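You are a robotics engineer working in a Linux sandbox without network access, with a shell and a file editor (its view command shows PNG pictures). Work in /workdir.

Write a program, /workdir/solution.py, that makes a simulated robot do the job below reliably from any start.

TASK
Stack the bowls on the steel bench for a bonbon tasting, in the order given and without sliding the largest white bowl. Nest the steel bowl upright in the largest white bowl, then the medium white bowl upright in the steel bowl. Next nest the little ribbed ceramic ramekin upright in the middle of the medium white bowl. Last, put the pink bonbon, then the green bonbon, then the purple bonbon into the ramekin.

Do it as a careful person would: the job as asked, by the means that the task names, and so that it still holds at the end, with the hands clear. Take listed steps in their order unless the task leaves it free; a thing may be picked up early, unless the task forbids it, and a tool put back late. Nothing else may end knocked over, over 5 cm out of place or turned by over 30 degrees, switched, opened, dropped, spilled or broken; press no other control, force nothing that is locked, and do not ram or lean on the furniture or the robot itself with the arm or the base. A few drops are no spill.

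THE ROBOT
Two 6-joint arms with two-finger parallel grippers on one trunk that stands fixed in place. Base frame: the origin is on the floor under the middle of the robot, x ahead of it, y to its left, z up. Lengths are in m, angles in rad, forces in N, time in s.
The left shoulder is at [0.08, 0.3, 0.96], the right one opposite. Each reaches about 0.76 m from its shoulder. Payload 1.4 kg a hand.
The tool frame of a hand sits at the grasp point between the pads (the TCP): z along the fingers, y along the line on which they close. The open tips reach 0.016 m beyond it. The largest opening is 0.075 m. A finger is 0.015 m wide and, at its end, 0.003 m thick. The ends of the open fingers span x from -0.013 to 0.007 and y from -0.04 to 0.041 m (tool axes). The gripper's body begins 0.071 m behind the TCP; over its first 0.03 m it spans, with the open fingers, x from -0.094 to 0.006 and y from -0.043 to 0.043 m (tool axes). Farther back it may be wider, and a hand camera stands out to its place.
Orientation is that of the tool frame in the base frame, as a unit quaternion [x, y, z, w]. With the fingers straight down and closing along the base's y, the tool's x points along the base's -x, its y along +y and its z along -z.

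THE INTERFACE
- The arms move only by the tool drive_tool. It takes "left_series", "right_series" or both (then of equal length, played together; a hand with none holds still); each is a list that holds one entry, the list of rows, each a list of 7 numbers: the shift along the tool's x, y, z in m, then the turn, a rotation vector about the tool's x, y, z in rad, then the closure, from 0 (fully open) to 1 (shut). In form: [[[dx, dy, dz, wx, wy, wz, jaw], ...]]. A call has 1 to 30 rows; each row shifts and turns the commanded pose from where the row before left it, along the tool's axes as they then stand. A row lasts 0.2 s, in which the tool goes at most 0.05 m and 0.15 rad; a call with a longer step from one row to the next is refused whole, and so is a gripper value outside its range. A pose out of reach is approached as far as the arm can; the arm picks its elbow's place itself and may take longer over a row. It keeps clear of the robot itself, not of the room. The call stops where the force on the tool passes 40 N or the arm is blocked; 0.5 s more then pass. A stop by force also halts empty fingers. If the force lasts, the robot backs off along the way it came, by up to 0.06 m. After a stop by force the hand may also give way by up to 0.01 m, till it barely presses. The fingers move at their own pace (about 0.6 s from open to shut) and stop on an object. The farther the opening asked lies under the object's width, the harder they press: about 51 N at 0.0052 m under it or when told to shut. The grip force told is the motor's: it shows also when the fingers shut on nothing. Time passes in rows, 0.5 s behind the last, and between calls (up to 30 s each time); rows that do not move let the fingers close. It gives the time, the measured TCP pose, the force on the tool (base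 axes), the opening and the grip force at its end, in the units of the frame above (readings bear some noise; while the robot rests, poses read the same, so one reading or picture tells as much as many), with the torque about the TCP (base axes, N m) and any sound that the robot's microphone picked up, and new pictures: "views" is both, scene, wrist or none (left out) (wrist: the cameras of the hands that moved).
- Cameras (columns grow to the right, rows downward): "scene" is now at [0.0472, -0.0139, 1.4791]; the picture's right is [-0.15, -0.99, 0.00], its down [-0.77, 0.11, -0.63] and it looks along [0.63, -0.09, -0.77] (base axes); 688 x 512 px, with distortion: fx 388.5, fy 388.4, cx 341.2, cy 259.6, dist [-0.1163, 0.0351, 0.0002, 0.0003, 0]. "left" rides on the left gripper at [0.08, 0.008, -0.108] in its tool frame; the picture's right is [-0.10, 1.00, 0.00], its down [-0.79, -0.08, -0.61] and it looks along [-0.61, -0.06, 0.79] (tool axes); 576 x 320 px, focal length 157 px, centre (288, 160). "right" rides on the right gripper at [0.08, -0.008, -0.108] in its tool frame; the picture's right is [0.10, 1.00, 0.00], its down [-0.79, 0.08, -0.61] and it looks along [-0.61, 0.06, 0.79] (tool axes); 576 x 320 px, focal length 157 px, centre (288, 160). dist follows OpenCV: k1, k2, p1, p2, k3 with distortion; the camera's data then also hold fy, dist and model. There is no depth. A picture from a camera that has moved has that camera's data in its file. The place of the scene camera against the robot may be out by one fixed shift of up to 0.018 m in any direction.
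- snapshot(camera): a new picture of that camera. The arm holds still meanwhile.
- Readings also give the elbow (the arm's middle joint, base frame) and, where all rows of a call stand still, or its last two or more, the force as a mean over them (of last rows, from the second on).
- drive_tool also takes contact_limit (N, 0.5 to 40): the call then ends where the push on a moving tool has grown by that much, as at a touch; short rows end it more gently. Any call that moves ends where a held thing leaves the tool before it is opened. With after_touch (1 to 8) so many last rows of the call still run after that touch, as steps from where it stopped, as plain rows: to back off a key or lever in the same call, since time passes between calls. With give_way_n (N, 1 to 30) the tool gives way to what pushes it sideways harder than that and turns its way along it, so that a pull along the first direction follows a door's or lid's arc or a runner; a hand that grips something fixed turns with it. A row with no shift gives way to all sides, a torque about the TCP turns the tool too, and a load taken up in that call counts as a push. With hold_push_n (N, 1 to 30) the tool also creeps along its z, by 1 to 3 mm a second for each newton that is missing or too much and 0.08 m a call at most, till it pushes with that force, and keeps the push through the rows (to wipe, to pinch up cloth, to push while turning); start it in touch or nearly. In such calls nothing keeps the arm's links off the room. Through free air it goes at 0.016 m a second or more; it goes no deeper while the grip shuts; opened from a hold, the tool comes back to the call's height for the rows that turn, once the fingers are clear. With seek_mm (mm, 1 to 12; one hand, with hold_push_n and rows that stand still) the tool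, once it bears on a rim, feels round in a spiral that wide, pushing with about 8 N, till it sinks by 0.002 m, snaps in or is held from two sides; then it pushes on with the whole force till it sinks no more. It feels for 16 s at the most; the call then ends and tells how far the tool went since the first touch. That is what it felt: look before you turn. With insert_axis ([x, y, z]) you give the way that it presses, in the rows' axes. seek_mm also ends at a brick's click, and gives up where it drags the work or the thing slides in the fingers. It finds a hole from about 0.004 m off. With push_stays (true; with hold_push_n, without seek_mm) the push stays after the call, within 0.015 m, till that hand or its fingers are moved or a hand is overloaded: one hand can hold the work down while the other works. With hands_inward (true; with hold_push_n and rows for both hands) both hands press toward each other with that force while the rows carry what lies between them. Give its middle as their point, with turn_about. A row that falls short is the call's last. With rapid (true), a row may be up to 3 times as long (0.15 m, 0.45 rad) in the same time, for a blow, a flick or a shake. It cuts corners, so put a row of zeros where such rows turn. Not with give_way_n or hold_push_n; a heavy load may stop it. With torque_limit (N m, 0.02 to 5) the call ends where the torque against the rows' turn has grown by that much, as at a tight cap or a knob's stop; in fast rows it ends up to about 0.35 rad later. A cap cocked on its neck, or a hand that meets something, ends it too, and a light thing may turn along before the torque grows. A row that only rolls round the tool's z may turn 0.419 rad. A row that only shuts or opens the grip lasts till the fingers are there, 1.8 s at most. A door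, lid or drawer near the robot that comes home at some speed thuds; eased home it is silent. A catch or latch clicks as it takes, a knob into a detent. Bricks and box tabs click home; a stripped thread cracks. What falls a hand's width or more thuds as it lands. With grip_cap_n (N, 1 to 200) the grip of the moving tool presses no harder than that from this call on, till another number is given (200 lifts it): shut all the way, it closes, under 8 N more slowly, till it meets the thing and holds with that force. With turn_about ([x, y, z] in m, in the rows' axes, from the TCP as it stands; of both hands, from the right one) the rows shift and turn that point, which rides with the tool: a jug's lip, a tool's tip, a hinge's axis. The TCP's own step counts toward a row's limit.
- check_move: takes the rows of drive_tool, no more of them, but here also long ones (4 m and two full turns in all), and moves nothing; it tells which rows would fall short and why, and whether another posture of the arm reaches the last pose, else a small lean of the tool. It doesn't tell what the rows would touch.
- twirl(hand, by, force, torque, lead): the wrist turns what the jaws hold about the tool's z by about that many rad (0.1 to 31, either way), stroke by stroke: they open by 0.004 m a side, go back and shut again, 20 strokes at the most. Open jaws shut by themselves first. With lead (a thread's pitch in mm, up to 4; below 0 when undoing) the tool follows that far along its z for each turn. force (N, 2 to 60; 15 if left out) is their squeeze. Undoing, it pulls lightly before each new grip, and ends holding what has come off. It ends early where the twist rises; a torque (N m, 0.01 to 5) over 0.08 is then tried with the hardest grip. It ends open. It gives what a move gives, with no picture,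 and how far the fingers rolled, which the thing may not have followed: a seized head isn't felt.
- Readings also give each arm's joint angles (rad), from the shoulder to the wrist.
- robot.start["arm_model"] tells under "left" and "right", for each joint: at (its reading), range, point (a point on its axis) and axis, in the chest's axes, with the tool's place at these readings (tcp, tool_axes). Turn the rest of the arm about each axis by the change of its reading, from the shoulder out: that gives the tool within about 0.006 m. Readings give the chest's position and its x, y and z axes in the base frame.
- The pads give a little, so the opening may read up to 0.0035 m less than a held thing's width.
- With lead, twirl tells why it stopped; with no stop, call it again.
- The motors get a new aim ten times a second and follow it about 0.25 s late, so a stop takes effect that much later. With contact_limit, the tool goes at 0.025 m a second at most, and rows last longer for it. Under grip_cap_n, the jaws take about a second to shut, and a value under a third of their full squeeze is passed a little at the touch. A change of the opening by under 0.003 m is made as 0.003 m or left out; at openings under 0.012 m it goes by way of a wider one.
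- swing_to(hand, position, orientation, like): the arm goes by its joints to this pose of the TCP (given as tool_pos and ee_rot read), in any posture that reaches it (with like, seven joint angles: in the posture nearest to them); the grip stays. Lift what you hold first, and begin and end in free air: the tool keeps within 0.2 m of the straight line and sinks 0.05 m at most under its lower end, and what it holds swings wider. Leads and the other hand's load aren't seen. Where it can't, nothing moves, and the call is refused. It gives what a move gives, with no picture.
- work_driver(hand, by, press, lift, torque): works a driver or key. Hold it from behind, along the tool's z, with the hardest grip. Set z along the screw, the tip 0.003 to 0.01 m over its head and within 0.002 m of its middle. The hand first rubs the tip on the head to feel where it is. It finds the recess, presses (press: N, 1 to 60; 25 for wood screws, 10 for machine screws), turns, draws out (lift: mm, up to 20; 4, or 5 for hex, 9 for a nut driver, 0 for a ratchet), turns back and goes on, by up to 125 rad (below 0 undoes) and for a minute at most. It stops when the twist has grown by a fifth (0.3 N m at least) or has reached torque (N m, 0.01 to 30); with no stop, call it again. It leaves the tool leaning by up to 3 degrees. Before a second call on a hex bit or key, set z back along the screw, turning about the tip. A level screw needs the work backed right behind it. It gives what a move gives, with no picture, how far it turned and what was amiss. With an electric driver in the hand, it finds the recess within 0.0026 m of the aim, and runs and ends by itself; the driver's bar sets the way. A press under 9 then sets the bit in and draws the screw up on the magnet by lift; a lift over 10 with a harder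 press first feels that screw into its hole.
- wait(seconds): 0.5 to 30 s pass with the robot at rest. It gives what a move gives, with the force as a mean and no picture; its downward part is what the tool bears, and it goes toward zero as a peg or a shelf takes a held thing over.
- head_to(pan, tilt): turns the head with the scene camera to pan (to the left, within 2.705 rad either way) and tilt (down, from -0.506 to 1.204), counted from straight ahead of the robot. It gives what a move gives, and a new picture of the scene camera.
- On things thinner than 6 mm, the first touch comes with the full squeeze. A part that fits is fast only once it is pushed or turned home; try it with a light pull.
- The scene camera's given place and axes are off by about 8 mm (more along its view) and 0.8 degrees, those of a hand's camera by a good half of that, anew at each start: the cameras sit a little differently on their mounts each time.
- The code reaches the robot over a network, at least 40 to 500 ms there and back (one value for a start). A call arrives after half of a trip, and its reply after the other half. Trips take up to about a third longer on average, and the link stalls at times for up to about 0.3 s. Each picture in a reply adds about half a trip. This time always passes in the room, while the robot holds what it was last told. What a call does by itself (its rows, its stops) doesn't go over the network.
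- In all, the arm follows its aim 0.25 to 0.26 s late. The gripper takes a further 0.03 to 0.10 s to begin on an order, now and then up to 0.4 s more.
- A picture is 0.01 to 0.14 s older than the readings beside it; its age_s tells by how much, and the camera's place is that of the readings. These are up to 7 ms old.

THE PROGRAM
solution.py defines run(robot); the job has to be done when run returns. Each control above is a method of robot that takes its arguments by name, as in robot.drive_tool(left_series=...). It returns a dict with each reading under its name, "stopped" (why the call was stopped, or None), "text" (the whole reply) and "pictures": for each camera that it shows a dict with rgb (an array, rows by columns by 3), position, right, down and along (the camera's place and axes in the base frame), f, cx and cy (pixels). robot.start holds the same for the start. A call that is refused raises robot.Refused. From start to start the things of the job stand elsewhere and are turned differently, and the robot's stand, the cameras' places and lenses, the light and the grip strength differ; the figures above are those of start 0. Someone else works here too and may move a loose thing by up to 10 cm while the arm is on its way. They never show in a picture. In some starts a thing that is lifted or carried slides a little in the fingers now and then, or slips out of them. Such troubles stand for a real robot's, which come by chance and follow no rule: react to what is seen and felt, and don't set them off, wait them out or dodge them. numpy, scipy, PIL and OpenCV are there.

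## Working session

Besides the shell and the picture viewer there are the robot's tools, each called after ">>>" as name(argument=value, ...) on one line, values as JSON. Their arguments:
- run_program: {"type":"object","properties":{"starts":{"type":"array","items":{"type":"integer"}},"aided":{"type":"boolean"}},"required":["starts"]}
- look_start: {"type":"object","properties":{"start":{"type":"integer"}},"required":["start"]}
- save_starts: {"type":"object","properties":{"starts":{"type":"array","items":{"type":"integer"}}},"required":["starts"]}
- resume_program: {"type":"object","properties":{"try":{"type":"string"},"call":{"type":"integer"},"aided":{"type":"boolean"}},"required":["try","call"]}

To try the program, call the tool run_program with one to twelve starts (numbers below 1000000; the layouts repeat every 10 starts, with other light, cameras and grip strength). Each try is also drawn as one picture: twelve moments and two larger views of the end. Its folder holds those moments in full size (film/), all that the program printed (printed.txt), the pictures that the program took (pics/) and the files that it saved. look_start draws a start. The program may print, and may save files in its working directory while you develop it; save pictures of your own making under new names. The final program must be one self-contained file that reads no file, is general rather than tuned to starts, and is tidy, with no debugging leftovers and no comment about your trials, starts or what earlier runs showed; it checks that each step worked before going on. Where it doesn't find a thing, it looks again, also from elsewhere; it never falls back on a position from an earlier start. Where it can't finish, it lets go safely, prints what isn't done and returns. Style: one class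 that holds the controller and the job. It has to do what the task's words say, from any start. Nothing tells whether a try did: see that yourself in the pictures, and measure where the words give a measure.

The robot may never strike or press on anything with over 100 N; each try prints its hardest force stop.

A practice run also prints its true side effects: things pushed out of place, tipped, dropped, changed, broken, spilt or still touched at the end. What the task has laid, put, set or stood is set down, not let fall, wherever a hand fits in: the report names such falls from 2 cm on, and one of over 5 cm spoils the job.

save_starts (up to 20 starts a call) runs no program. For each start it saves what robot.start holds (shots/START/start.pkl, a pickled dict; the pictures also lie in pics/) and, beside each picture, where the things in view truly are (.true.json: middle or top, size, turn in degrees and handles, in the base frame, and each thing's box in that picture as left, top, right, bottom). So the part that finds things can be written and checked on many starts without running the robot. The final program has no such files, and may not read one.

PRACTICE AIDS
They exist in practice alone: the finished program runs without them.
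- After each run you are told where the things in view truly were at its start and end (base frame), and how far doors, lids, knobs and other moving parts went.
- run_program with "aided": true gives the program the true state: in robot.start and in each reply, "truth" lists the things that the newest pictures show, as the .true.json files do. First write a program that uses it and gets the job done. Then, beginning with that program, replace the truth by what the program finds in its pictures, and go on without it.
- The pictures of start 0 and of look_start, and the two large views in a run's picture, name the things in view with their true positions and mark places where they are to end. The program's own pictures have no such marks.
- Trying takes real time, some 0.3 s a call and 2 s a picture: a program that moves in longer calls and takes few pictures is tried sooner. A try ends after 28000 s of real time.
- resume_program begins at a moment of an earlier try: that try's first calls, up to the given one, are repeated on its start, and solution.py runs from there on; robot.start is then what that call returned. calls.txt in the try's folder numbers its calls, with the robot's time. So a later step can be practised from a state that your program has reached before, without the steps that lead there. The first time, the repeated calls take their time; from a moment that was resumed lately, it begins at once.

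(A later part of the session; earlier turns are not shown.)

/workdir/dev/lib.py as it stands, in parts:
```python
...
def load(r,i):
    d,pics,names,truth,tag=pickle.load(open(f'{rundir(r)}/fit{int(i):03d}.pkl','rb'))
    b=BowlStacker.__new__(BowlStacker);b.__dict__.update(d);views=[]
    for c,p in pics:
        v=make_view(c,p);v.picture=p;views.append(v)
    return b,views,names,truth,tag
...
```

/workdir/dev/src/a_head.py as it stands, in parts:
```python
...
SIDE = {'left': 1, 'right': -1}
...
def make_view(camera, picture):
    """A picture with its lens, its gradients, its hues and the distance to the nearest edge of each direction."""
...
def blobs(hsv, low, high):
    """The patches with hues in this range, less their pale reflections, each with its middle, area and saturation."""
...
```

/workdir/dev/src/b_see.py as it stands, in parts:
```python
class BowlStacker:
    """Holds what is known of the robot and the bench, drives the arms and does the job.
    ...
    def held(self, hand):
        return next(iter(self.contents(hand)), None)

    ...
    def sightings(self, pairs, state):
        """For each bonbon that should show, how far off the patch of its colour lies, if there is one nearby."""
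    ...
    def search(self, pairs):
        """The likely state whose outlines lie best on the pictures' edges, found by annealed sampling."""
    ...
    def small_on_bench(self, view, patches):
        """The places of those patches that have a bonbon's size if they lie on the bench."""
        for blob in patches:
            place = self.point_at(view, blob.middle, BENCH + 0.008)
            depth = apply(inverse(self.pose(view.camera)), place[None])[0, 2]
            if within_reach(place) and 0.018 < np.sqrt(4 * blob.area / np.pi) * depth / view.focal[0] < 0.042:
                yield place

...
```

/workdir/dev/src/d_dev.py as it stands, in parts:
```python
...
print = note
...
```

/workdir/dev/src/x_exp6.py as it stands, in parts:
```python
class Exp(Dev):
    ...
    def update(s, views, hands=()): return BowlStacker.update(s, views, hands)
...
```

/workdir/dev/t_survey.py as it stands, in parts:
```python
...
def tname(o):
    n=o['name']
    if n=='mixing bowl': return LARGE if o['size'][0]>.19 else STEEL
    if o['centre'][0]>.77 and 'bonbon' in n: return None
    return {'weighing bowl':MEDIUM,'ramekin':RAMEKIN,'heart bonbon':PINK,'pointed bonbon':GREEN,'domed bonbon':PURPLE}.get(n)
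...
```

>>> run_program(starts=[21,23,27,29], aided=true)

```text
start 21: the program ran to its end; ended at 321 s after 295 calls; force stops 0; side effects: bonbon rose broken; picture: runs/028_start21/film.png
truly, at the start (base frame, m): mixing bowl middle [0.711, -0.399, 0.938], turned -163.0 degrees; mixing bowl middle [0.69, -0.06, 0.943], turned 0.0 degrees; weighing bowl middle [0.746, 0.182, 0.935], turned 87.0 degrees; ramekin middle [0.657, 0.369, 0.923], turned -126.0 degrees; heart bonbon middle [0.59, -0.182, 0.907], turned 0.0 degrees; pointed bonbon middle [0.566, 0.141, 0.912], turned -48.0 degrees; domed bonbon middle [0.627, 0.132, 0.909], turned 29.0 degrees; round bonbon middle [0.65, 0.48, 0.91], turned 0.0 degrees
truly, at the end (base frame, m): mixing bowl middle [0.711, -0.399, 0.938], turned -163.0 degrees; mixing bowl middle [0.69, -0.06, 0.943], turned 0.0 degrees; weighing bowl middle [0.746, 0.182, 0.935], turned 87.0 degrees; ramekin middle [0.657, 0.369, 0.923], turned -126.0 degrees; heart bonbon middle [0.592, -0.181, 0.908], turned 7.0 degrees; pointed bonbon middle [0.566, 0.141, 0.912], turned -48.0 degrees; domed bonbon middle [0.627, 0.132, 0.909], turned 29.0 degrees; round bonbon middle [0.65, 0.48, 0.91], turned 0.0 degrees

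start 23: the program ran to its end; ended at 365 s after 313 calls; force stops 0; side effects: bonbon rose broken; picture: runs/028_start23/film.png
truly, at the start (base frame, m): mixing bowl middle [0.675, -0.392, 0.938], turned 83.0 degrees; mixing bowl middle [0.584, -0.062, 0.943], turned 102.0 degrees; weighing bowl middle [0.64, 0.16, 0.935], turned 0.0 degrees; ramekin middle [0.587, 0.397, 0.923], turned -20.0 degrees; heart bonbon middle [0.601, -0.262, 0.907], turned 163.0 degrees; pointed bonbon middle [0.599, 0.286, 0.912], turned 10.0 degrees; domed bonbon middle [0.518, 0.139, 0.909], turned 81.0 degrees; round bonbon middle [0.6, 0.48, 0.91], turned 0.0 degrees; domed bonbon middle [0.829, 0.385, 0.913], turned -100.0 degrees; open gift box middle [0.84, 0.23, 0.916], turned -90.0 degrees
truly, at the end (base frame, m): mixing bowl middle [0.675, -0.392, 0.938], turned 83.0 degrees; mixing bowl middle [0.611, -0.079, 0.943], turned 118.0 degrees; weighing bowl middle [0.64, 0.16, 0.935], turned 0.0 degrees; ramekin middle [0.587, 0.397, 0.923], turned -20.0 degrees; heart bonbon middle [0.607, -0.259, 0.908], turned 171.0 degrees; pointed bonbon middle [0.599, 0.286, 0.912], turned 10.0 degrees; domed bonbon middle [0.518, 0.139, 0.909], turned 81.0 degrees; round bonbon middle [0.6, 0.48, 0.91], turned 0.0 degrees

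start 27: the program ran to its end; ended at 377 s after 231 calls; force stops 0; side effects: bonbon rose broken; picture: runs/028_start27/film.png
truly, at the start (base frame, m): mixing bowl middle [0.707, -0.208, 0.938], turned -89.0 degrees; mixing bowl middle [0.69, -0.01, 0.943], turned 0.0 degrees; weighing bowl middle [0.722, 0.205, 0.935], turned -177.0 degrees; ramekin middle [0.74, 0.437, 0.923], turned -65.0 degrees; heart bonbon middle [0.575, -0.195, 0.907], turned 100.0 degrees; pointed bonbon middle [0.588, 0.367, 0.912], turned 32.0 degrees; domed bonbon middle [0.565, 0.123, 0.909], turned -16.0 degrees; round bonbon middle [0.65, 0.53, 0.91], turned 0.0 degrees
truly, at the end (base frame, m): mixing bowl middle [0.725, -0.196, 0.938], turned -90.0 degrees; mixing bowl middle [0.69, -0.01, 0.943], turned 0.0 degrees; weighing bowl middle [0.722, 0.205, 0.935], turned -177.0 degrees; ramekin middle [0.74, 0.437, 0.923], turned -65.0 degrees; heart bonbon middle [0.581, -0.232, 0.907], turned 84.0 degrees; pointed bonbon middle [0.588, 0.367, 0.912], turned 32.0 degrees; domed bonbon middle [0.565, 0.123, 0.909], turned -16.0 degrees

start 29: the program ran to its end; ended at 407 s after 327 calls; force stops 0; side effects: bonbon rose broken; picture: runs/028_start29/film.png
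truly, at the start (base frame, m): mixing bowl middle [0.648, -0.429, 0.938], turned -72.0 degrees; mixing bowl middle [0.64, -0.11, 0.943], turned 0.0 degrees; weighing bowl middle [0.64, 0.11, 0.935], turned 0.0 degrees; ramekin middle [0.567, 0.324, 0.923], turned 75.0 degrees; heart bonbon middle [0.524, -0.238, 0.907], turned 177.0 degrees; pointed bonbon middle [0.634, 0.218, 0.912], turned -79.0 degrees; domed bonbon middle [0.517, 0.081, 0.909], turned -146.0 degrees; round bonbon middle [0.6, 0.43, 0.91], turned 0.0 degrees; domed bonbon middle [0.829, 0.335, 0.913], turned -100.0 degrees; domed bonbon middle [0.828, 0.397, 0.913], turned -105.0 degrees
truly, at the end (base frame, m): mixing bowl middle [0.648, -0.429, 0.938], turned -72.0 degrees; mixing bowl middle [0.64, -0.11, 0.943], turned 0.0 degrees; weighing bowl middle [0.64, 0.11, 0.935], turned 0.0 degrees; ramekin middle [0.567, 0.324, 0.923], turned 75.0 degrees; heart bonbon middle [0.525, -0.235, 0.907], turned -176.0 degrees; pointed bonbon middle [0.634, 0.218, 0.912], turned -79.0 degrees; domed bonbon middle [0.517, 0.081, 0.909], turned -146.0 degrees; round bonbon middle [0.6, 0.43, 0.91], turned 0.0 degrees
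```

```bash
cd /workdir/runs; for d in 028_start*; do echo $d; grep -E "^SER|^ERR|^CL" $d/dev.txt | awk '/^CL/{printf "%s:%s>%s%s ", $4,$5,$6,($6==$7?"":">"$7); next}{print "\n"$0}' | cut -c1-1500; echo; done
```

```text
028_start21

SER pin 41 -0.3 2.7
U1:28.1>31.3/0.1 C2q:28.0>30.4/0.1 C2q:28.0>30.4/0.1 U2:26.6>28.7/0.1 C4:26.8>27.0/1.8 U2:26.3>26.7/3.5>26.7/2.8 C4:25.9>26.4/3.2>26.4/4.1 C4:26.4>26.1/4.6>26.1/4.9 U0:26.8>25.5/5.7>25.5/6.6 U1:26.1>29.3/0.1>29.3/0.0 U0:25.9>25.8/0.1!>25.8/0.1 C2q:25.3>27.8/0.0 U1:24.1>26.7/0.2>26.7/0.1 C2q:24.4>26.7/0.0 C4:24.7>23.8/0.1 C1:23.6>22.9/0.8 U1:22.9>25.8/0.1 C4:22.4>22.3/1.8>22.3/1.6 C2q:22.5>22.6/0.7>25.5/0.2 U1:21.3>22.3/1.7>22.3/2.2 C7.5:21.9>20.9/6.6>20.9/6.5 U0:21.3>21.7/3.5>21.7/3.7 U0:21.4>20.9/8.1!>20.9/7.8 C1:21.3>21.2/6.6!>21.2/6.7 C7.5:21.4>21.2/6.0!>21.2/5.9 C7.5:20.8>21.2/5.8>21.2/5.6 C4:21.6>21.7/3.5>21.7/3.6 C2:21.7>21.5/4.5>21.5/3.9 U1:21.8>22.0/2.4 C2q:21.2>21.2/6.5!>21.2/6.3 C7.5:20.9>20.6/43.5>20.3/0.1 U2:19.6>22.3/0.0>22.3/0.1 U0:19.3>19.4/0.0>19.4/0.3 C4:18.8>18.0/3.2>18.0/3.6 U2:18.9>22.0/0.1>22.0/0.0 U0:17.9>17.1/8.5!>17.1/8.8 
SER pin 41 -0.9 5.7
C2:23.9>23.2/0.1 U2:22.2>25.2/0.1>25.2/0.2 C1:22.0>22.3/0.2>22.3/0.1 C4:21.4>20.3/0.0>20.3/0.1 U2:20.2>23.2/0.1>23.2/0.2 C2:20.5>19.4/1.4>19.4/1.2 C4:19.8>18.8/2.2>18.8/1.7 C2:18.9>19.1/1.1>19.1/1.5 C4:18.1>18.6/2.3>18.6/2.6 U0:17.9>18.3/3.6>18.3/3.9 C7.5:17.6>17.7/7.0!>17.7/7.5 C7.5:18.2>18.3/3.1!>18.3/3.7 U2:18.7>20.6/0.1>20.6/0.0 U2:17.3>13.3/35.7!>17.4/0.0 
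SER pin 41 -0.5 3.4
C7.5:23.7>23.5/0.1>23.5/0.0 C2q:23.3>23.8/0.1 C2q:21.9>23.8/0.1 C2q:22.3>22.6/0.0>22.6/0.1 C2q:21.3>23.8/0.1 U0:21.0>20.6/0.1 U0:20.2>20.6/0.1 U0:19.1>18.6/0.1>18.6/0.0 C2q:18.5>20.6/0.0>20.6/0.1 C2q:18.7>20.6/0.1 U2:17.9>20.6/0.0>20.6/0.1 
SER pin 41 1.7 3.6
C7.5:23.8>24.4/0.0>24.4/0.2 U0:22.9>23.2/0.1 C2:22.6>22.3/0.1 C2q:21.4>23.2/0.0>23.2/0.1 C4:21.8>21.2/0.0>21.2/0.1 U1:20.5>23.2/0.1>23.2/0.0 C1:20.5>19.4/0.0 C2:19.0>18.3/0.1 U1:17.8>20.3/0.1 

028_start23

SER pin 41 -0.4 1.6
U2:27.3>27.6/4.0>27.6/3.3 C2:27.0>27.2/4.0>27.2/3.7 C1:27.6>27.2/4.5>27.2/5.1 U0:27.5>28.0/2.6>28.0/3.0 U2:27.1>27.6/4.4>27.6/3.6 C7.5:27.4>27.2/4.5!>27.2/4.4 C1:27.0>27.2/4.9>27.2/5.2 C4:27.0>28.0/3.3>28.0/3.0 U1:27.6>30.0/0.1>30.0/0.0 C1:27.1>27.2/6.0!>27.2/5.7 C2q:28.0>30.8/0.0 C1:27.5>28.0/1.9>28.0/2.4 C7.5:27.1>26.4/8.2!>26.4/8.6 C7.5:26.5>27.2/6.7>27.2/6.5 U0:27.4>27.6/3.8>27.6/4.1 C7.5:27.9>28.0/2.2>28.0/1.7 U1:27.1>28.0/3.8 C1:27.4>27.2/2.5>27.2/2.6 U0:27.2>26.4/6.7!>26.4/7.2 C7.5:27.3>27.2/4.0>27.2/3.6 C2q:26.3>28.8/0.0>28.8/0.1 C1:26.4>26.8/4.5>26.8/4.2 C4:27.3>27.2/2.9!>27.2/2.9 U2:26.6>27.2/3.5>27.2/3.7 U1:26.5>26.8/4.0>26.8/4.5 C4:26.7>27.2/2.9>27.2/2.5 C2q:27.4>30.0/0.1 C2:27.1>26.8/4.1>26.8/4.5 U1:26.4>28.8/0.1>28.8/0.0 U0:27.0>26.8/0.1>26.8/0.0 C1:26.2>24.8/0.1>24.8/0.0 C2q:24.3>26.0/0.1 C2q:24.6>26.4/0.0 U1:24.1>24.4/0.0>24.4/0.1 C7.5:23.5>22.8/2.5 C4:23.3>22.4/3.9>22.4/3.8 U0:22.6>23.2/2.0>23.2/2.4 C4:22.0>22.0/6.1!>22.0/6.0 U0:22.5>22.8/3.1!>22.8/3.3 C7.5:22.6>22.4/3.8>22.4/4.1 C7.5:22.5>22.8/2.1>22.8/2.9 C7.5:22.8>22.0/7.2>21.6/7.0 U2:22.6>24.8/0.0>24.8/0.1 C2:21.3>22.0/5.7>22.0/6.2 C7.5:21.5>22.0/5.2>22.0/5.8 
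SER pin 41 -0.7 1.1
C7.5:23.5>25.2/0.0>25.2/0.1 C2q:22.8>25.6/0.1 U2:23.9>26.4/0.1>26.4/0.0 C2q:22.4>22.8/1.6 U2:22.6>24.8/0.1 U1:22.2>25.2/0.2>25.2/0.0 U0:21.6>22.0/3.9>22.0/4.1 C2q:21.7>22.4/2.5>22.4/2.7 U0:22.4>21.2/7.3>21.2/7.7 C2q:22.1>22.8/2.2>22.8/2.0 U2:21.6>23.6/0.1>23.6/0.0 C7.5:22.1>21.6/0.0 C4:21.0>21.6/0.1 U1:20.6>23.6/0.2>23.6/0.1 U1:20.3>23.6/0.0>23.6/0.1 C2q:20.3>22.8/0.0>22.8/0.1 C7.5:19.2>19.2/3.1!>19.2/3.2 U0:19.3>19.6/1.3>19.6/1.6 U2:19.5>22.8/0.1>22.8/0.2 U1:18.1>18.4/4.9>18.4/5.4 C2q:19.1>21.6/0.0>21.6/0.1 C4:18.5>18.4/4.9>18.4/5.1 C2:18.8>18.4/5.0>18.4/5.2 C4:18.2>18.4/5.3>18.4/5.5 U0:18.2>15.2/32.3!>18.0/0.0 
SER pin 41 -589.0 0.9
U2:24.3>27.2/0.1>27.2/0.0 U0:24.0>24.0/0.0 U2:23.3>26.4/0.0>26.4/0.2 C7.5:23.4>25.2/0.0 U0:23.0>23.2/0.0 C7.5:21.7>21.2/0.0>21.2/0.1 C2:20.8>21.2/0.1 C1:20.4>20.0/0.0 C2:18.7>18.0/0.0>18.0/0.1 C4:17.8>17.2/1.4>17.2/0.7 
ERR The right arm stopped: stopped in row 13 (right hand): the arm was blocked (forearm on something outside); the commanded pose is now the measured one

028_start27

ERR The pink bonbon is not seen where it was expected.

SER pin 65 -0.8 28.0
C7.5:27.3>27.9/0.1 U1:27.0>29.1/0.1>29.1/0.0 C2q:27.1>29.5/0.0 C4:25.9>25.7/0.1>25.7/0.0 C7.5:24.8>24.2/0.0 C4:23.4>22.6/0.1>22.6/0.0 U1:23.1>23.6/0.0>23.6/0.1 C2q:21.8>24.5/0.0>24.5/0.1 C1:21.3>21.4/0.6>21.4/0.0 U2:20.5>23.6/0.3 U1:20.0>22.6/0.1>22.6/0.3 C2:21.0>19.8/0.0>19.8/0.3 C2:19.8>19.8/0.1 C4:18.5>18.0/0.7>18.0/0.2 
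SER pin 65 -6.8 19.4
U2:23.3>23.6/0.1>23.6/0.0 U0:22.7>22.6/0.0>22.6/0.1 U1:21.8>24.5/0.0>24.5/0.1 C1:21.3>20.5/0.1 U1:20.2>20.5/0.0 C2q:19.7>22.6/0.0 C2:19.6>18.6/0.1 C2:17.7>16.4/0.0>16.4/0.1 
SER pin 41 -0.2 5.0
U1:23.8>25.4/0.1 C1:24.0>22.9/2.3>22.9/1.7 U2:22.8>23.2/1.2>23.2/1.6 U1:22.4>25.4/0.0 U0:22.1>21.7/8.0!>21.7/8.2 C1:21.6>22.0/6.3>22.0/6.5 C2:21.4>22.6/3.3>22.6/3.6 C2q:22.9>23.2/1.1>23.2/0.8 C7.5:22.6>22.9/3.3>22.9/3.4 U2:21.7>24.2/0.0 C7.5:22.8>22.0/0.1>22.0/0.2 C4:21.4>20.8/3.4>20.8/3.1 U2:21.2>24.2/0.0 C7.5:20.4>20.8/3.8>20.8/3.0 U2:19.9>20.5/4.2 U0:20.7>20.8/3.5>20.8/2.4 U0:20.2>20.5/3.7>20.5/3.4 C7.5:20.8>22.6/0.2>22.6/0.1 U2:19.7>20.5/4.4>20.5/4.2 U2:20.0>22.0/0.0 C4:20.0>20.1/0.2>20.1/0.0 C1:19.1>18.9/3.9>18.9/3.8 C1:19.1>19.2/2.2>19.2/2.3 C4:18.8>18.3/6.4>18.3/6.0 C4:18.9>18.9/3.1>18.9/2.6 U0:18.9>15.2/36.0!>18.9/0.0 C2:17.5>17.4/3.5>17.4/3.3 

028_start29

SER pin 41 1.4 6.0
U1:28.1>31.2/0.1 C2:26.9>27.8/2.6>27.8/3.0 U0:27.4>26.7/6.7!>26.7/7.0 C2:27.5>28.3/1.5>28.3/1.4 C7.5:27.2>27.2/4.6!>27.2/5.0 C7.5:27.5>27.8/2.8>27.8/3.3 C2:26.9>27.5/4.1>27.5/3.6 C2:27.2>27.5/4.0>27.5/4.2 C1:27.4>28.0/3.1>28.0/2.9 C7.5:27.5>27.8/4.0>27.8/3.5 U0:27.1>27.5/4.1>27.5/4.2 C4:28.0>27.5/4.8>27.5/5.2 C4:27.3>27.5/4.8>27.5/4.4 U1:28.2>28.5/0.5>28.5/1.5 U1:27.9>31.0/0.1>31.0/0.0 C2:27.3>27.8/4.0>27.8/3.3 C4:28.0>27.5/4.1>27.8/4.1 C2:28.0>27.5/4.1>27.5/4.7 U2:27.9>31.0/0.0>31.0/0.1 U0:27.5>27.8/3.9>27.8/3.8 C2:27.6>27.8/5.1>27.8/4.5 U0:27.3>27.5/0.1!>27.5/0.2 C2q:26.9>28.5/0.1 C4:26.7>27.0/0.2>27.0/0.1 C2:25.6>25.0/0.9>25.0/0.3 U2:24.4>27.2/0.0>27.2/0.2 U1:24.1>26.2/0.1>26.2/0.0 U0:24.2>23.2/7.4>23.2/7.1 C4:24.4>24.0/2.9>24.0/3.4 C1:24.3>24.3/2.2>24.3/2.3 U1:23.9>26.2/0.0 C2:23.4>23.5/5.9!>23.5/5.3 U0:23.9>23.2/6.6>23.2/6.7 U0:23.8>23.2/6.8>23.2/7.2 C1:23.3>23.5/6.1>23.5/5.4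 U0:23.3>24.0/3.5>24.0/3.8 C7.5:23.9>23.2/7.3!>23.2/7.0 C4:23.7>23.5/13.9>22.7/10.1 C2q:22.5>24.5/0.0 U1:23.6>26.5/0.0 U2:22.5>25.5/0.0>25.5/0.1 C1:21.9>22.0/2.5!>22.0/1.8 U2:22.0>22.2/1.9>22.2/1.4 U2:21.2>24.0/0.1 C4:21.9>21.7/2.9>21.7/2.7 
SER pin 41 1.5 6.3
C4:24.0>22.7/0.1>22.7/0.0 C2q:22.9>25.0/0.0>25.0/0.1 U1:22.2>25.3/0.0>25.3/0.1 U2:22.1>22.2/0.9>22.2/0.3 C1:21.8>21.7/2.3 U0:21.5>20.5/7.0>20.5/6.8 C2:21.0>20.8/6.0>20.8/5.8 U1:21.0>21.3/3.2 U0:21.4>21.7/1.7>21.7/2.1 U0:20.5>20.0/13.5>20.0/12.5 U2:20.1>20.8/4.9>20.8/4.8 C2q:21.2>23.8/0.0 U1:21.0>21.3/3.0>21.3/3.1 U2:20.1>20.3/0.1!>20.3/0.0 C4:19.3>18.5/1.5>18.5/1.4 U2:19.1>19.5/0.1 C2q:17.8>18.0/2.1>18.0/2.5 U2:17.5>17.7/3.6>17.7/3.8 
SER pin 41 2.0 7.1
C2q:23.0>25.7/0.0 C1:23.5>22.7/0.1>22.7/0.0 C4:21.8>21.7/0.0>21.7/0.1 C1:21.7>20.8/0.1>20.8/0.0 C7.5:20.7>20.8/0.1>20.8/0.0 C2:20.3>19.0/0.0>19.0/0.7 C2:18.9>19.0/0.0>19.0/0.2 C1:17.3>17.5/3.5>17.5/3.8 
SER pin 41 1.4 6.6
U1:24.2>24.5/0.0>24.5/0.1 C4:23.4>22.5/0.1 C2q:22.3>22.5/0.0 C2q:21.5>23.5/0.0>23.5/0.1 C4:21.9>20.5/0.0>20.5/0.1 U1:19.8>22.5/0.0>22.5/0.1 U2:19.5>22.5/0.1>22.5/0.0 C7.5:19.4>18.7/0.2>18.7/0.6 U1:17.7>18.2/2.0>18.2/2.4 C2:17.7>18.5/1.5>18.5/0.9 U1:18.1>20.5/0.1>20.5/0.0 
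```

```bash
cd /workdir/runs; grep -v "^CL" 028_start23/dev.txt | tail -22 | cut -c1-170; echo; grep -v "^CL" 028_start27/dev.txt | sed -n 5,24p | cut -c1-170
```

```text
   !! 229 drive_tool stopped in row 1 (right hand): the held thing left the tool; the commanded pose is now the measured one {}
   !! 253 drive_tool stopped in row 1 (right hand): the held thing left the tool; the commanded pose is now the measured one {}
[256   290s]     move r to [ 576.6 -270.3  968.0] miss [ 0.8 -0.9 -3.4] 0.3deg lean 0 calls 1 bias [ 0 -3 -1 -1 -4 -1]
[257   291s]     jaws r 46.0 -> 44.0 F 0.0 moved [ 0.0 -0.1  0.1]
[258   292s]     move r to [ 574.1 -268.2  965.4] miss [ 0.4 -1.3  1.6] 0.4deg lean 0 calls 1 bias [ 1 -4  3 -4 -1  4]
[262   296s]     move r to [ 580.0 -265.0  945.8] miss [-1.5 -0.6 -0.3] 0.3deg lean 0 calls 2 bias [ 4  1 -8  3  2  2]
[266   299s]     move r to [ 584.8 -261.7  922.4] miss [ 0.8 -0.6  0.1] 0.4deg lean 0 calls 2 bias [ 4  1 -5  2  1  3]
[267   300s]     move r to [ 584.8 -261.7  911.4] miss [ 0.6 -0.4  3.2] 0.5deg lean 0 calls 1 bias [ 4  5 -6  3  1  2]
[268   302s]     ease, moved [ 0.1 -0.3  0.4] bias [ 3.5 10.0  0.9 12.1  5.6  3.0]
[269   302s]     move r to [ 585.5 -262.4  918.0] miss [-1.5 -0.1 -0.2] 0.4deg lean 0 calls 1 bias [ 4  1 -4 -3  2  3]
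SER pin 41 -589.0 0.9
[303   338s]     move r to [ 577.5 -267.7  969.7] miss [ 1.2  1.8 -2.7] 0.3deg lean 0 calls 1 bias [ 1 -3 -2 -1 -1  0]
[304   339s]     jaws r 46.0 -> 44.4 F 0.0 moved [ 0.1 -0.1  0.1]
   !! 306 drive_tool stopped in row 13 (right hand): the arm was blocked (forearm on something outside); the commanded pose is now the measured one {}
ERR The right arm stopped: stopped in row 13 (right hand): the arm was blocked (forearm on something outside); the commanded pose is now the measured one
[308   351s]     jaws r 44.0 -> 44.0 F 0.1 moved [ 0.8  0.1 12.9]
[309   352s]     ease, moved [-1.0 -0.6  3.6] bias [ 0.7 -1.3 -1.2 -0.5 -0.4 -0.1]
[310   353s]     jaws r 49.0 -> 49.2 F 0.0 moved [ 0.7  0.6 -1.2]
[310   353s]     let go, moved [-0.3 -0.0  2.4]
[311   355s]     move r to [ 672.1   59.8 1033.8] miss [-0.3 -1.1 -5.4] 1.2deg lean 0 calls 1 bias [  1  -3   4 -11   1   0]
[313   365s]     move r to [ 250.0 -550.0 1100.0] miss [ 2.1 -3.1 -0.9] 0.4deg lean 0 calls 2 bias [ 1 -6  3 -4  0  0]
real 953 cpu 7 robot 365

ERR The pink bonbon is not seen where it was expected.
[ 15    28s]     jaws r 44.0 -> 43.1 F 0.1 moved [0.1 0.3 0.2]
[ 16    29s]     ease, moved [-0.1 -0.4 -0.7] bias [-0.5 -3.7  4.6 -2.6 -1.0  0.4]
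[ 17    30s]     jaws r 48.1 -> 48.0 F 0.0 moved [ 0.0 -0.4  0.7]
[ 17    30s]     let go, moved [-0.1 -0.8  0.0]
[ 18    32s]     move r to [ 554.3 -211.3 1000.6] miss [ 0.4 -0.5 -0.0] 0.4deg lean 0 calls 1 bias [ 0  0  1  0 -3  0]
[ 20    41s]     move r to [ 250.0 -550.0 1100.0] miss [-0.5  0.3 -2.5] 0.6deg lean 0 calls 2 bias [ 1 -1 -2  0 -1  4]
[ 22    44s]     jaws r 46.0 -> 45.0 F 0.0 moved [-1.0 -0.3 -0.2]
[ 24    55s]     move r to [ 615.2 -263.1  961.0] miss [0.3 2.4 2.0] 4.8deg lean 44 calls 2 bias [-2 -6 11 -1  2  7]
[ 28    62s]     move r to [ 614.7 -256.6  941.9] miss [-0.4  2.6 23.5] 3.7deg lean 44 calls 2 bias [ 1 23 20 24 55 16]
[ 33    70s]     move r to [ 615.3 -247.3  919.2] miss [ 4.0  0.4 19.5] 3.6deg lean 45 calls 3 bias [ 0 65 27 64 79 35]
[ 34    73s]     move r to [ 615.3 -247.3  908.2] miss [ 6.7  1.9 29.5] 5.3deg lean 44 calls 1 bias [ 0 83 35 78 94 44]
[ 35    74s]     ease, moved [0.4 0.6 2.0] bias [ 0.3 73.7 32.8 72.0 91.7 38.0]
[ 37    77s]     move r to [ 622.4 -244.8  942.7] miss [ 0.9  0.4 -1.8] 0.8deg lean 3 calls 2 bias [ 1 62 26 66 80 23]
SER pin 65 -0.8 28.0
[ 83   141s]     move r to [ 587.2 -260.4  964.7] miss [  0.8   2.3 -25.2] 3.6deg lean 14 calls 1 bias [-4 43 24 61 61 23]
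[ 84   142s]     jaws r 46.0 -> 45.9 F 0.0 moved [ 0.2 -0.2  1.3]
[ 85   146s]     move r to [ 618.7 -261.6  961.0] miss [ -6.9  -4.0 -20.0] 8.2deg lean 44 calls 1 bias [-4 38 20 43 33 13]
[ 89   154s]     move r to [ 585.7 -250.8  941.9] miss [13.3 -8.6 -4.3] 3.4deg lean 18 calls 2 bias [ 2 37 17 82  0 52]
[ 95   169s]     move r to [ 584.1 -241.8  919.2] miss [19.8 -6.7 13.9] 9.1deg lean 15 calls 4 bias [  8  87   7 232 -31 114]
```

View /workdir/runs/028_start23/film.png

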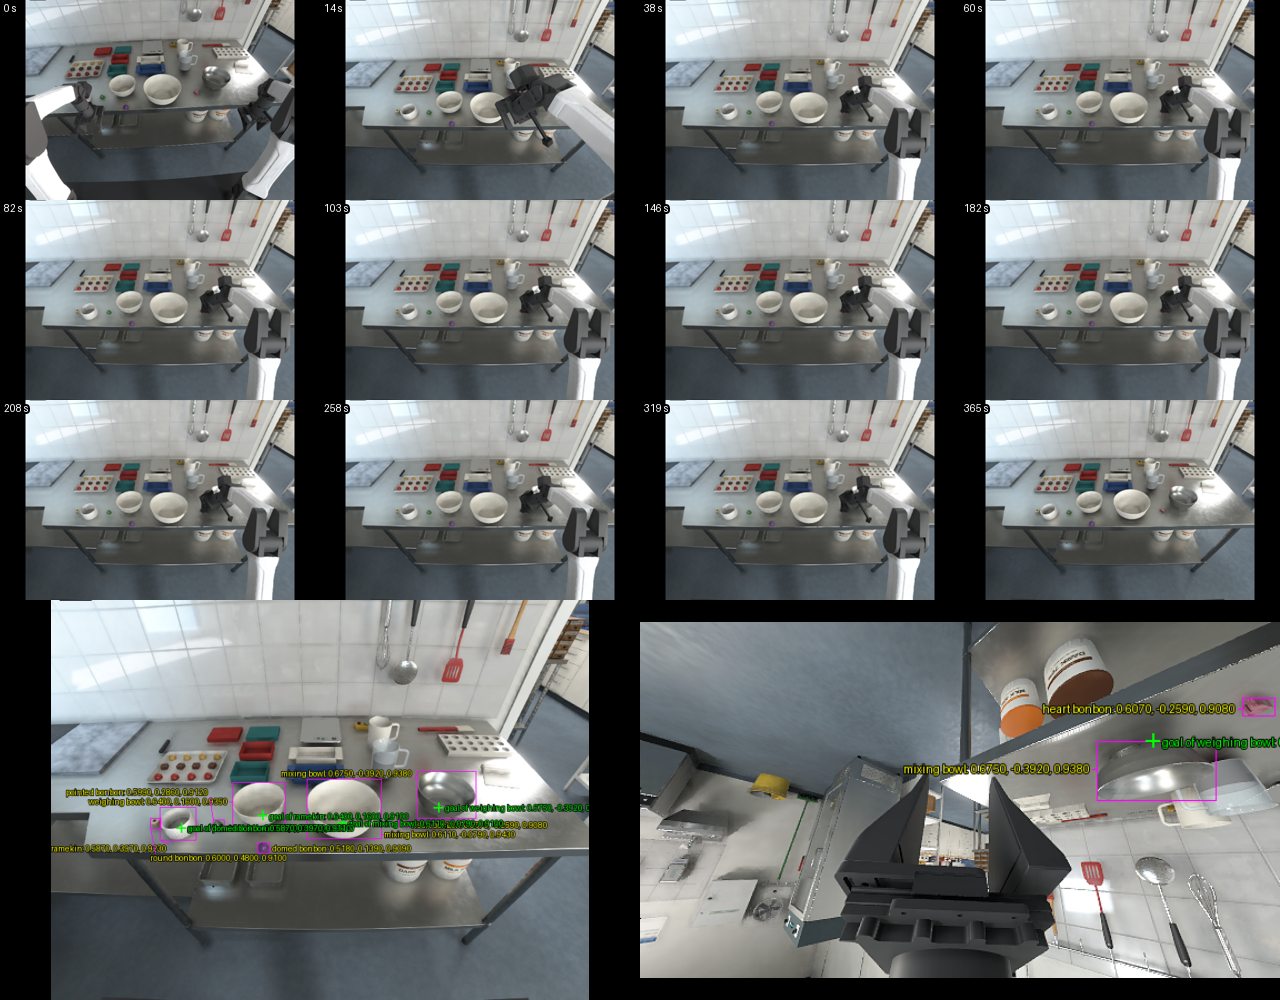

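```bash
cd /workdir/dev; sed -n 1,60p t_survey.py; python - <<'E'
import glob,re,numpy as np
B=[]
for d in glob.glob('/workdir/runs/023_start*'):
    for l in open(d+'/dev.txt'):
        m=re.search(r'move .*bias \[(.*)\]',l)
        if m: B.append(list(map(float,m[1].split())))
B=np.abs(B);print(np.percentile(B,[50,90,99,99.8,100],axis=0).round())
E
```

```text
from lib import *
def tname(o):
    n=o['name']
    if n=='mixing bowl': return LARGE if o['size'][0]>.19 else STEEL
    if o['centre'][0]>.77 and 'bonbon' in n: return None
    return {'weighing bowl':MEDIUM,'ramekin':RAMEKIN,'heart bonbon':PINK,'pointed bonbon':GREEN,'domed bonbon':PURPLE}.get(n)
if __name__=='__main__':
  for i in range(int(sys.argv[1]),int(sys.argv[2])):
    s=pickle.load(open(f'../shots/{i}/start.pkl','rb'));T={tname(o):o for o in json.load(open(glob.glob(f'../shots/{i}/pics/*scene*.true.json')[0]))['things']}
    b=BowlStacker(SimpleNamespace(start=s));t=time.time();v=make_view('scene',s['pictures']['scene'])
    b.find_missing([v],b.find_on_bench);b.find_strays(v);V=b.update([v])
    off=b.place_of(LARGE)[:2]-T[LARGE]['centre'][:2] if LARGE in b.frames else 0
    out=f'{i:2d} {time.time()-t:.1f}s g{v.grain:.2f} st{len(b.strays)}'
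    for n in SHAPES:
        out+=f' | {n[:3]} '+(('%3.0f %3.0f'%tuple((b.place_of(n)[:2]-T[n]['centre'][:2]-off*(n!=LARGE))*1e3) if n in T else '  ?   ?')+' %.2f'%V[n].support if n in b.frames else ' -- missing ' if n in T else ' -- (hidden)')
    print(out)
[[ 1.  4.  7.  5.  2.  2.]
 [ 3. 16. 18. 34.  5. 11.]
 [ 6. 25. 33. 47. 11. 15.]
 [ 7. 31. 43. 52. 17. 17.]
 [ 8. 33. 46. 55. 25. 18.]]
```

```bash
cd /workdir/dev; cat lib.py; cat > decoy.py <<'E'
from t_survey import *
for i in range(40):
    s=pickle.load(open(f'../shots/{i}/start.pkl','rb'));T={tname(o):o for o in json.load(open(glob.glob(f'../shots/{i}/pics/*scene*.true.json')[0]))['things']}
    b=BowlStacker(SimpleNamespace(start=s));v=make_view('scene',s['pictures']['scene']);out=''
    for n in BONBONS:
        for p in b.small_on_bench(v,v.blobs[n]):
            if n not in T or np.linalg.norm(p[:2]-T[n]['centre'][:2])>.03: out+=f' {n[:3]}{(p[:2]*1e3).round().astype(int)}'
    if out: print(i,out)
E
python decoy.py
```

```text
import os;os.environ['OMP_NUM_THREADS']='1';os.environ['OPENBLAS_NUM_THREADS']='1'
import pickle,json,glob,time,sys
exec(open('/workdir/dev/src/a_head.py').read()+open('/workdir/dev/src/b_see.py').read()+open('/workdir/dev/src/c_act.py').read())
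np.set_printoptions(precision=2,suppress=True,linewidth=200)
def rundir(r): return glob.glob(f'/workdir/runs/{int(r):03d}_*')[0]
def load(r,i):
    d,pics,names,truth,tag=pickle.load(open(f'{rundir(r)}/fit{int(i):03d}.pkl','rb'))
    b=BowlStacker.__new__(BowlStacker);b.__dict__.update(d);views=[]
    for c,p in pics:
        v=make_view(c,p);v.picture=p;views.append(v)
    return b,views,names,truth,tag
def draw(b,v,names,k=2,balls=False,state=None):
    state=b.state if state is None else state
    im=cv2.resize(v.picture['rgb'][...,::-1].copy(),None,fx=k,fy=k,interpolation=cv2.INTER_CUBIC)
    P=lambda p:tuple(np.rint(np.clip((p+.5)*k-.5,-1e4,1e4)).astype(int).tolist())
    if balls:
        B=b.robot_balls(state);L=apply(inverse(b.pose(v.camera,state)),B[:,:3])
        for l,r in zip(L,B[:,3]):
            if l[2]>.05 and r>.012: cv2.circle(im,P(to_pixels(v,l)),int(r/l[2]*v.focal[0]*k),(255,200,0),1)
    for c in b.contours([(v,n) for n in names],state):
        for p,h in zip(c.pixels,edge_distance(v,c.pixels,c.normals)<1.2): cv2.circle(im,P(p),1,(0,255,0) if h else (0,0,255),-1)
    for n in set(names)&set(BONBONS):
        if apply(inverse(b.pose(v.camera,state))@b.pose(n,state),ZERO[None])[0,2]>.03:
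            H=cv2.convexHull(b.project(v,n,skin(SHAPES[n]),state).astype(np.float32))[:,0];cv2.polylines(im,[np.array([P(p) for p in H])],True,(0,255,255),1)
    return im
def pair(b,views,names,balls=False,state=None):
    ims=[draw(b,v,names,2,balls and v.camera=='scene',state) for v in views]
    c=to_pixels(views[0],apply(inverse(b.pose('scene')),np.array([[.62,0,.93]])))[0]*2
    y=int(np.clip(c[1]-320,0,ims[0].shape[0]-640));x=int(np.clip(c[0]-450,0,ims[0].shape[1]-900))
    out=[ims[0][y:y+640,x:x+900]]+[i[::-1,::-1][:,126:1026] for i in ims[1:]]
    return np.hstack(out+[out[0]*0]*(2-len(out)))
0  pin[ 517 -184]
4  pin[821 366]
20  pin[813 355] pin[812 415]
21  gre[536 129] pur[595 120]
29  pin[811 376] pin[812 316] pin[811 438]
30  pin[817 399]
32  pin[812 381]
34  pin[806 267] pin[804 328] pin[806 391] pin[807 454]
37  pin[ 546 -184] pur[535 126]
```

```bash
cd /workdir/dev; cat > inhand.py <<'E'
from lib import *
for d in sorted(glob.glob('/workdir/runs/023_start*')):
    out=''
    for f in sorted(glob.glob(d+'/fit*.pkl')):
        D,pics,names,truth,tag=pickle.load(open(f,'rb'))
        b=BowlStacker.__new__(BowlStacker);b.__dict__.update(D)
        for h in SIDE:
            n=b.held(h)
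            if n in BONBONS:
                for c,p in pics:
                    if c==h+' camera':
                        S=b.sightings([(make_view(c,p),n)],b.state)
                        out+=f' {n[:3]}'*(n[:3] not in out[-22:])+' '+('-' if not S else 'x' if S[0].misfit is None else '%.0f'%np.linalg.norm(S[0].misfit))
    print(d[-6:],out)
E
python inhand.py
```

```text
start0  pin 3 1 0 - gre 1 2 1 1 4 3 - pur 1 0 0 -
start1  pin 4 - - - gre 2 0 0 0 1 - - - pur 4 0 1 0 1 - - -
start2  pin 3 1 0 - gre 2 - - - pur 2 1 0 x
start3  pin 1 1 1 - gre 1 - - - pur 3 1 0 4
start4  pin 4 1 1 - gre 3 1 1 - pur 1 0 0 1
start5  pin 7 - -
start6  pin 4 1 - -
start7  pin 5 - - - gre 1 - - - pur 1 - - -
start8  pin 2 0 1 - gre 1 2 1 1 1 3 1 - pur 2 - - -
start9  pin 4 2 1 0 0 - gre 2 2 1 1 1 1 0 - pur 3 1 0 -
```

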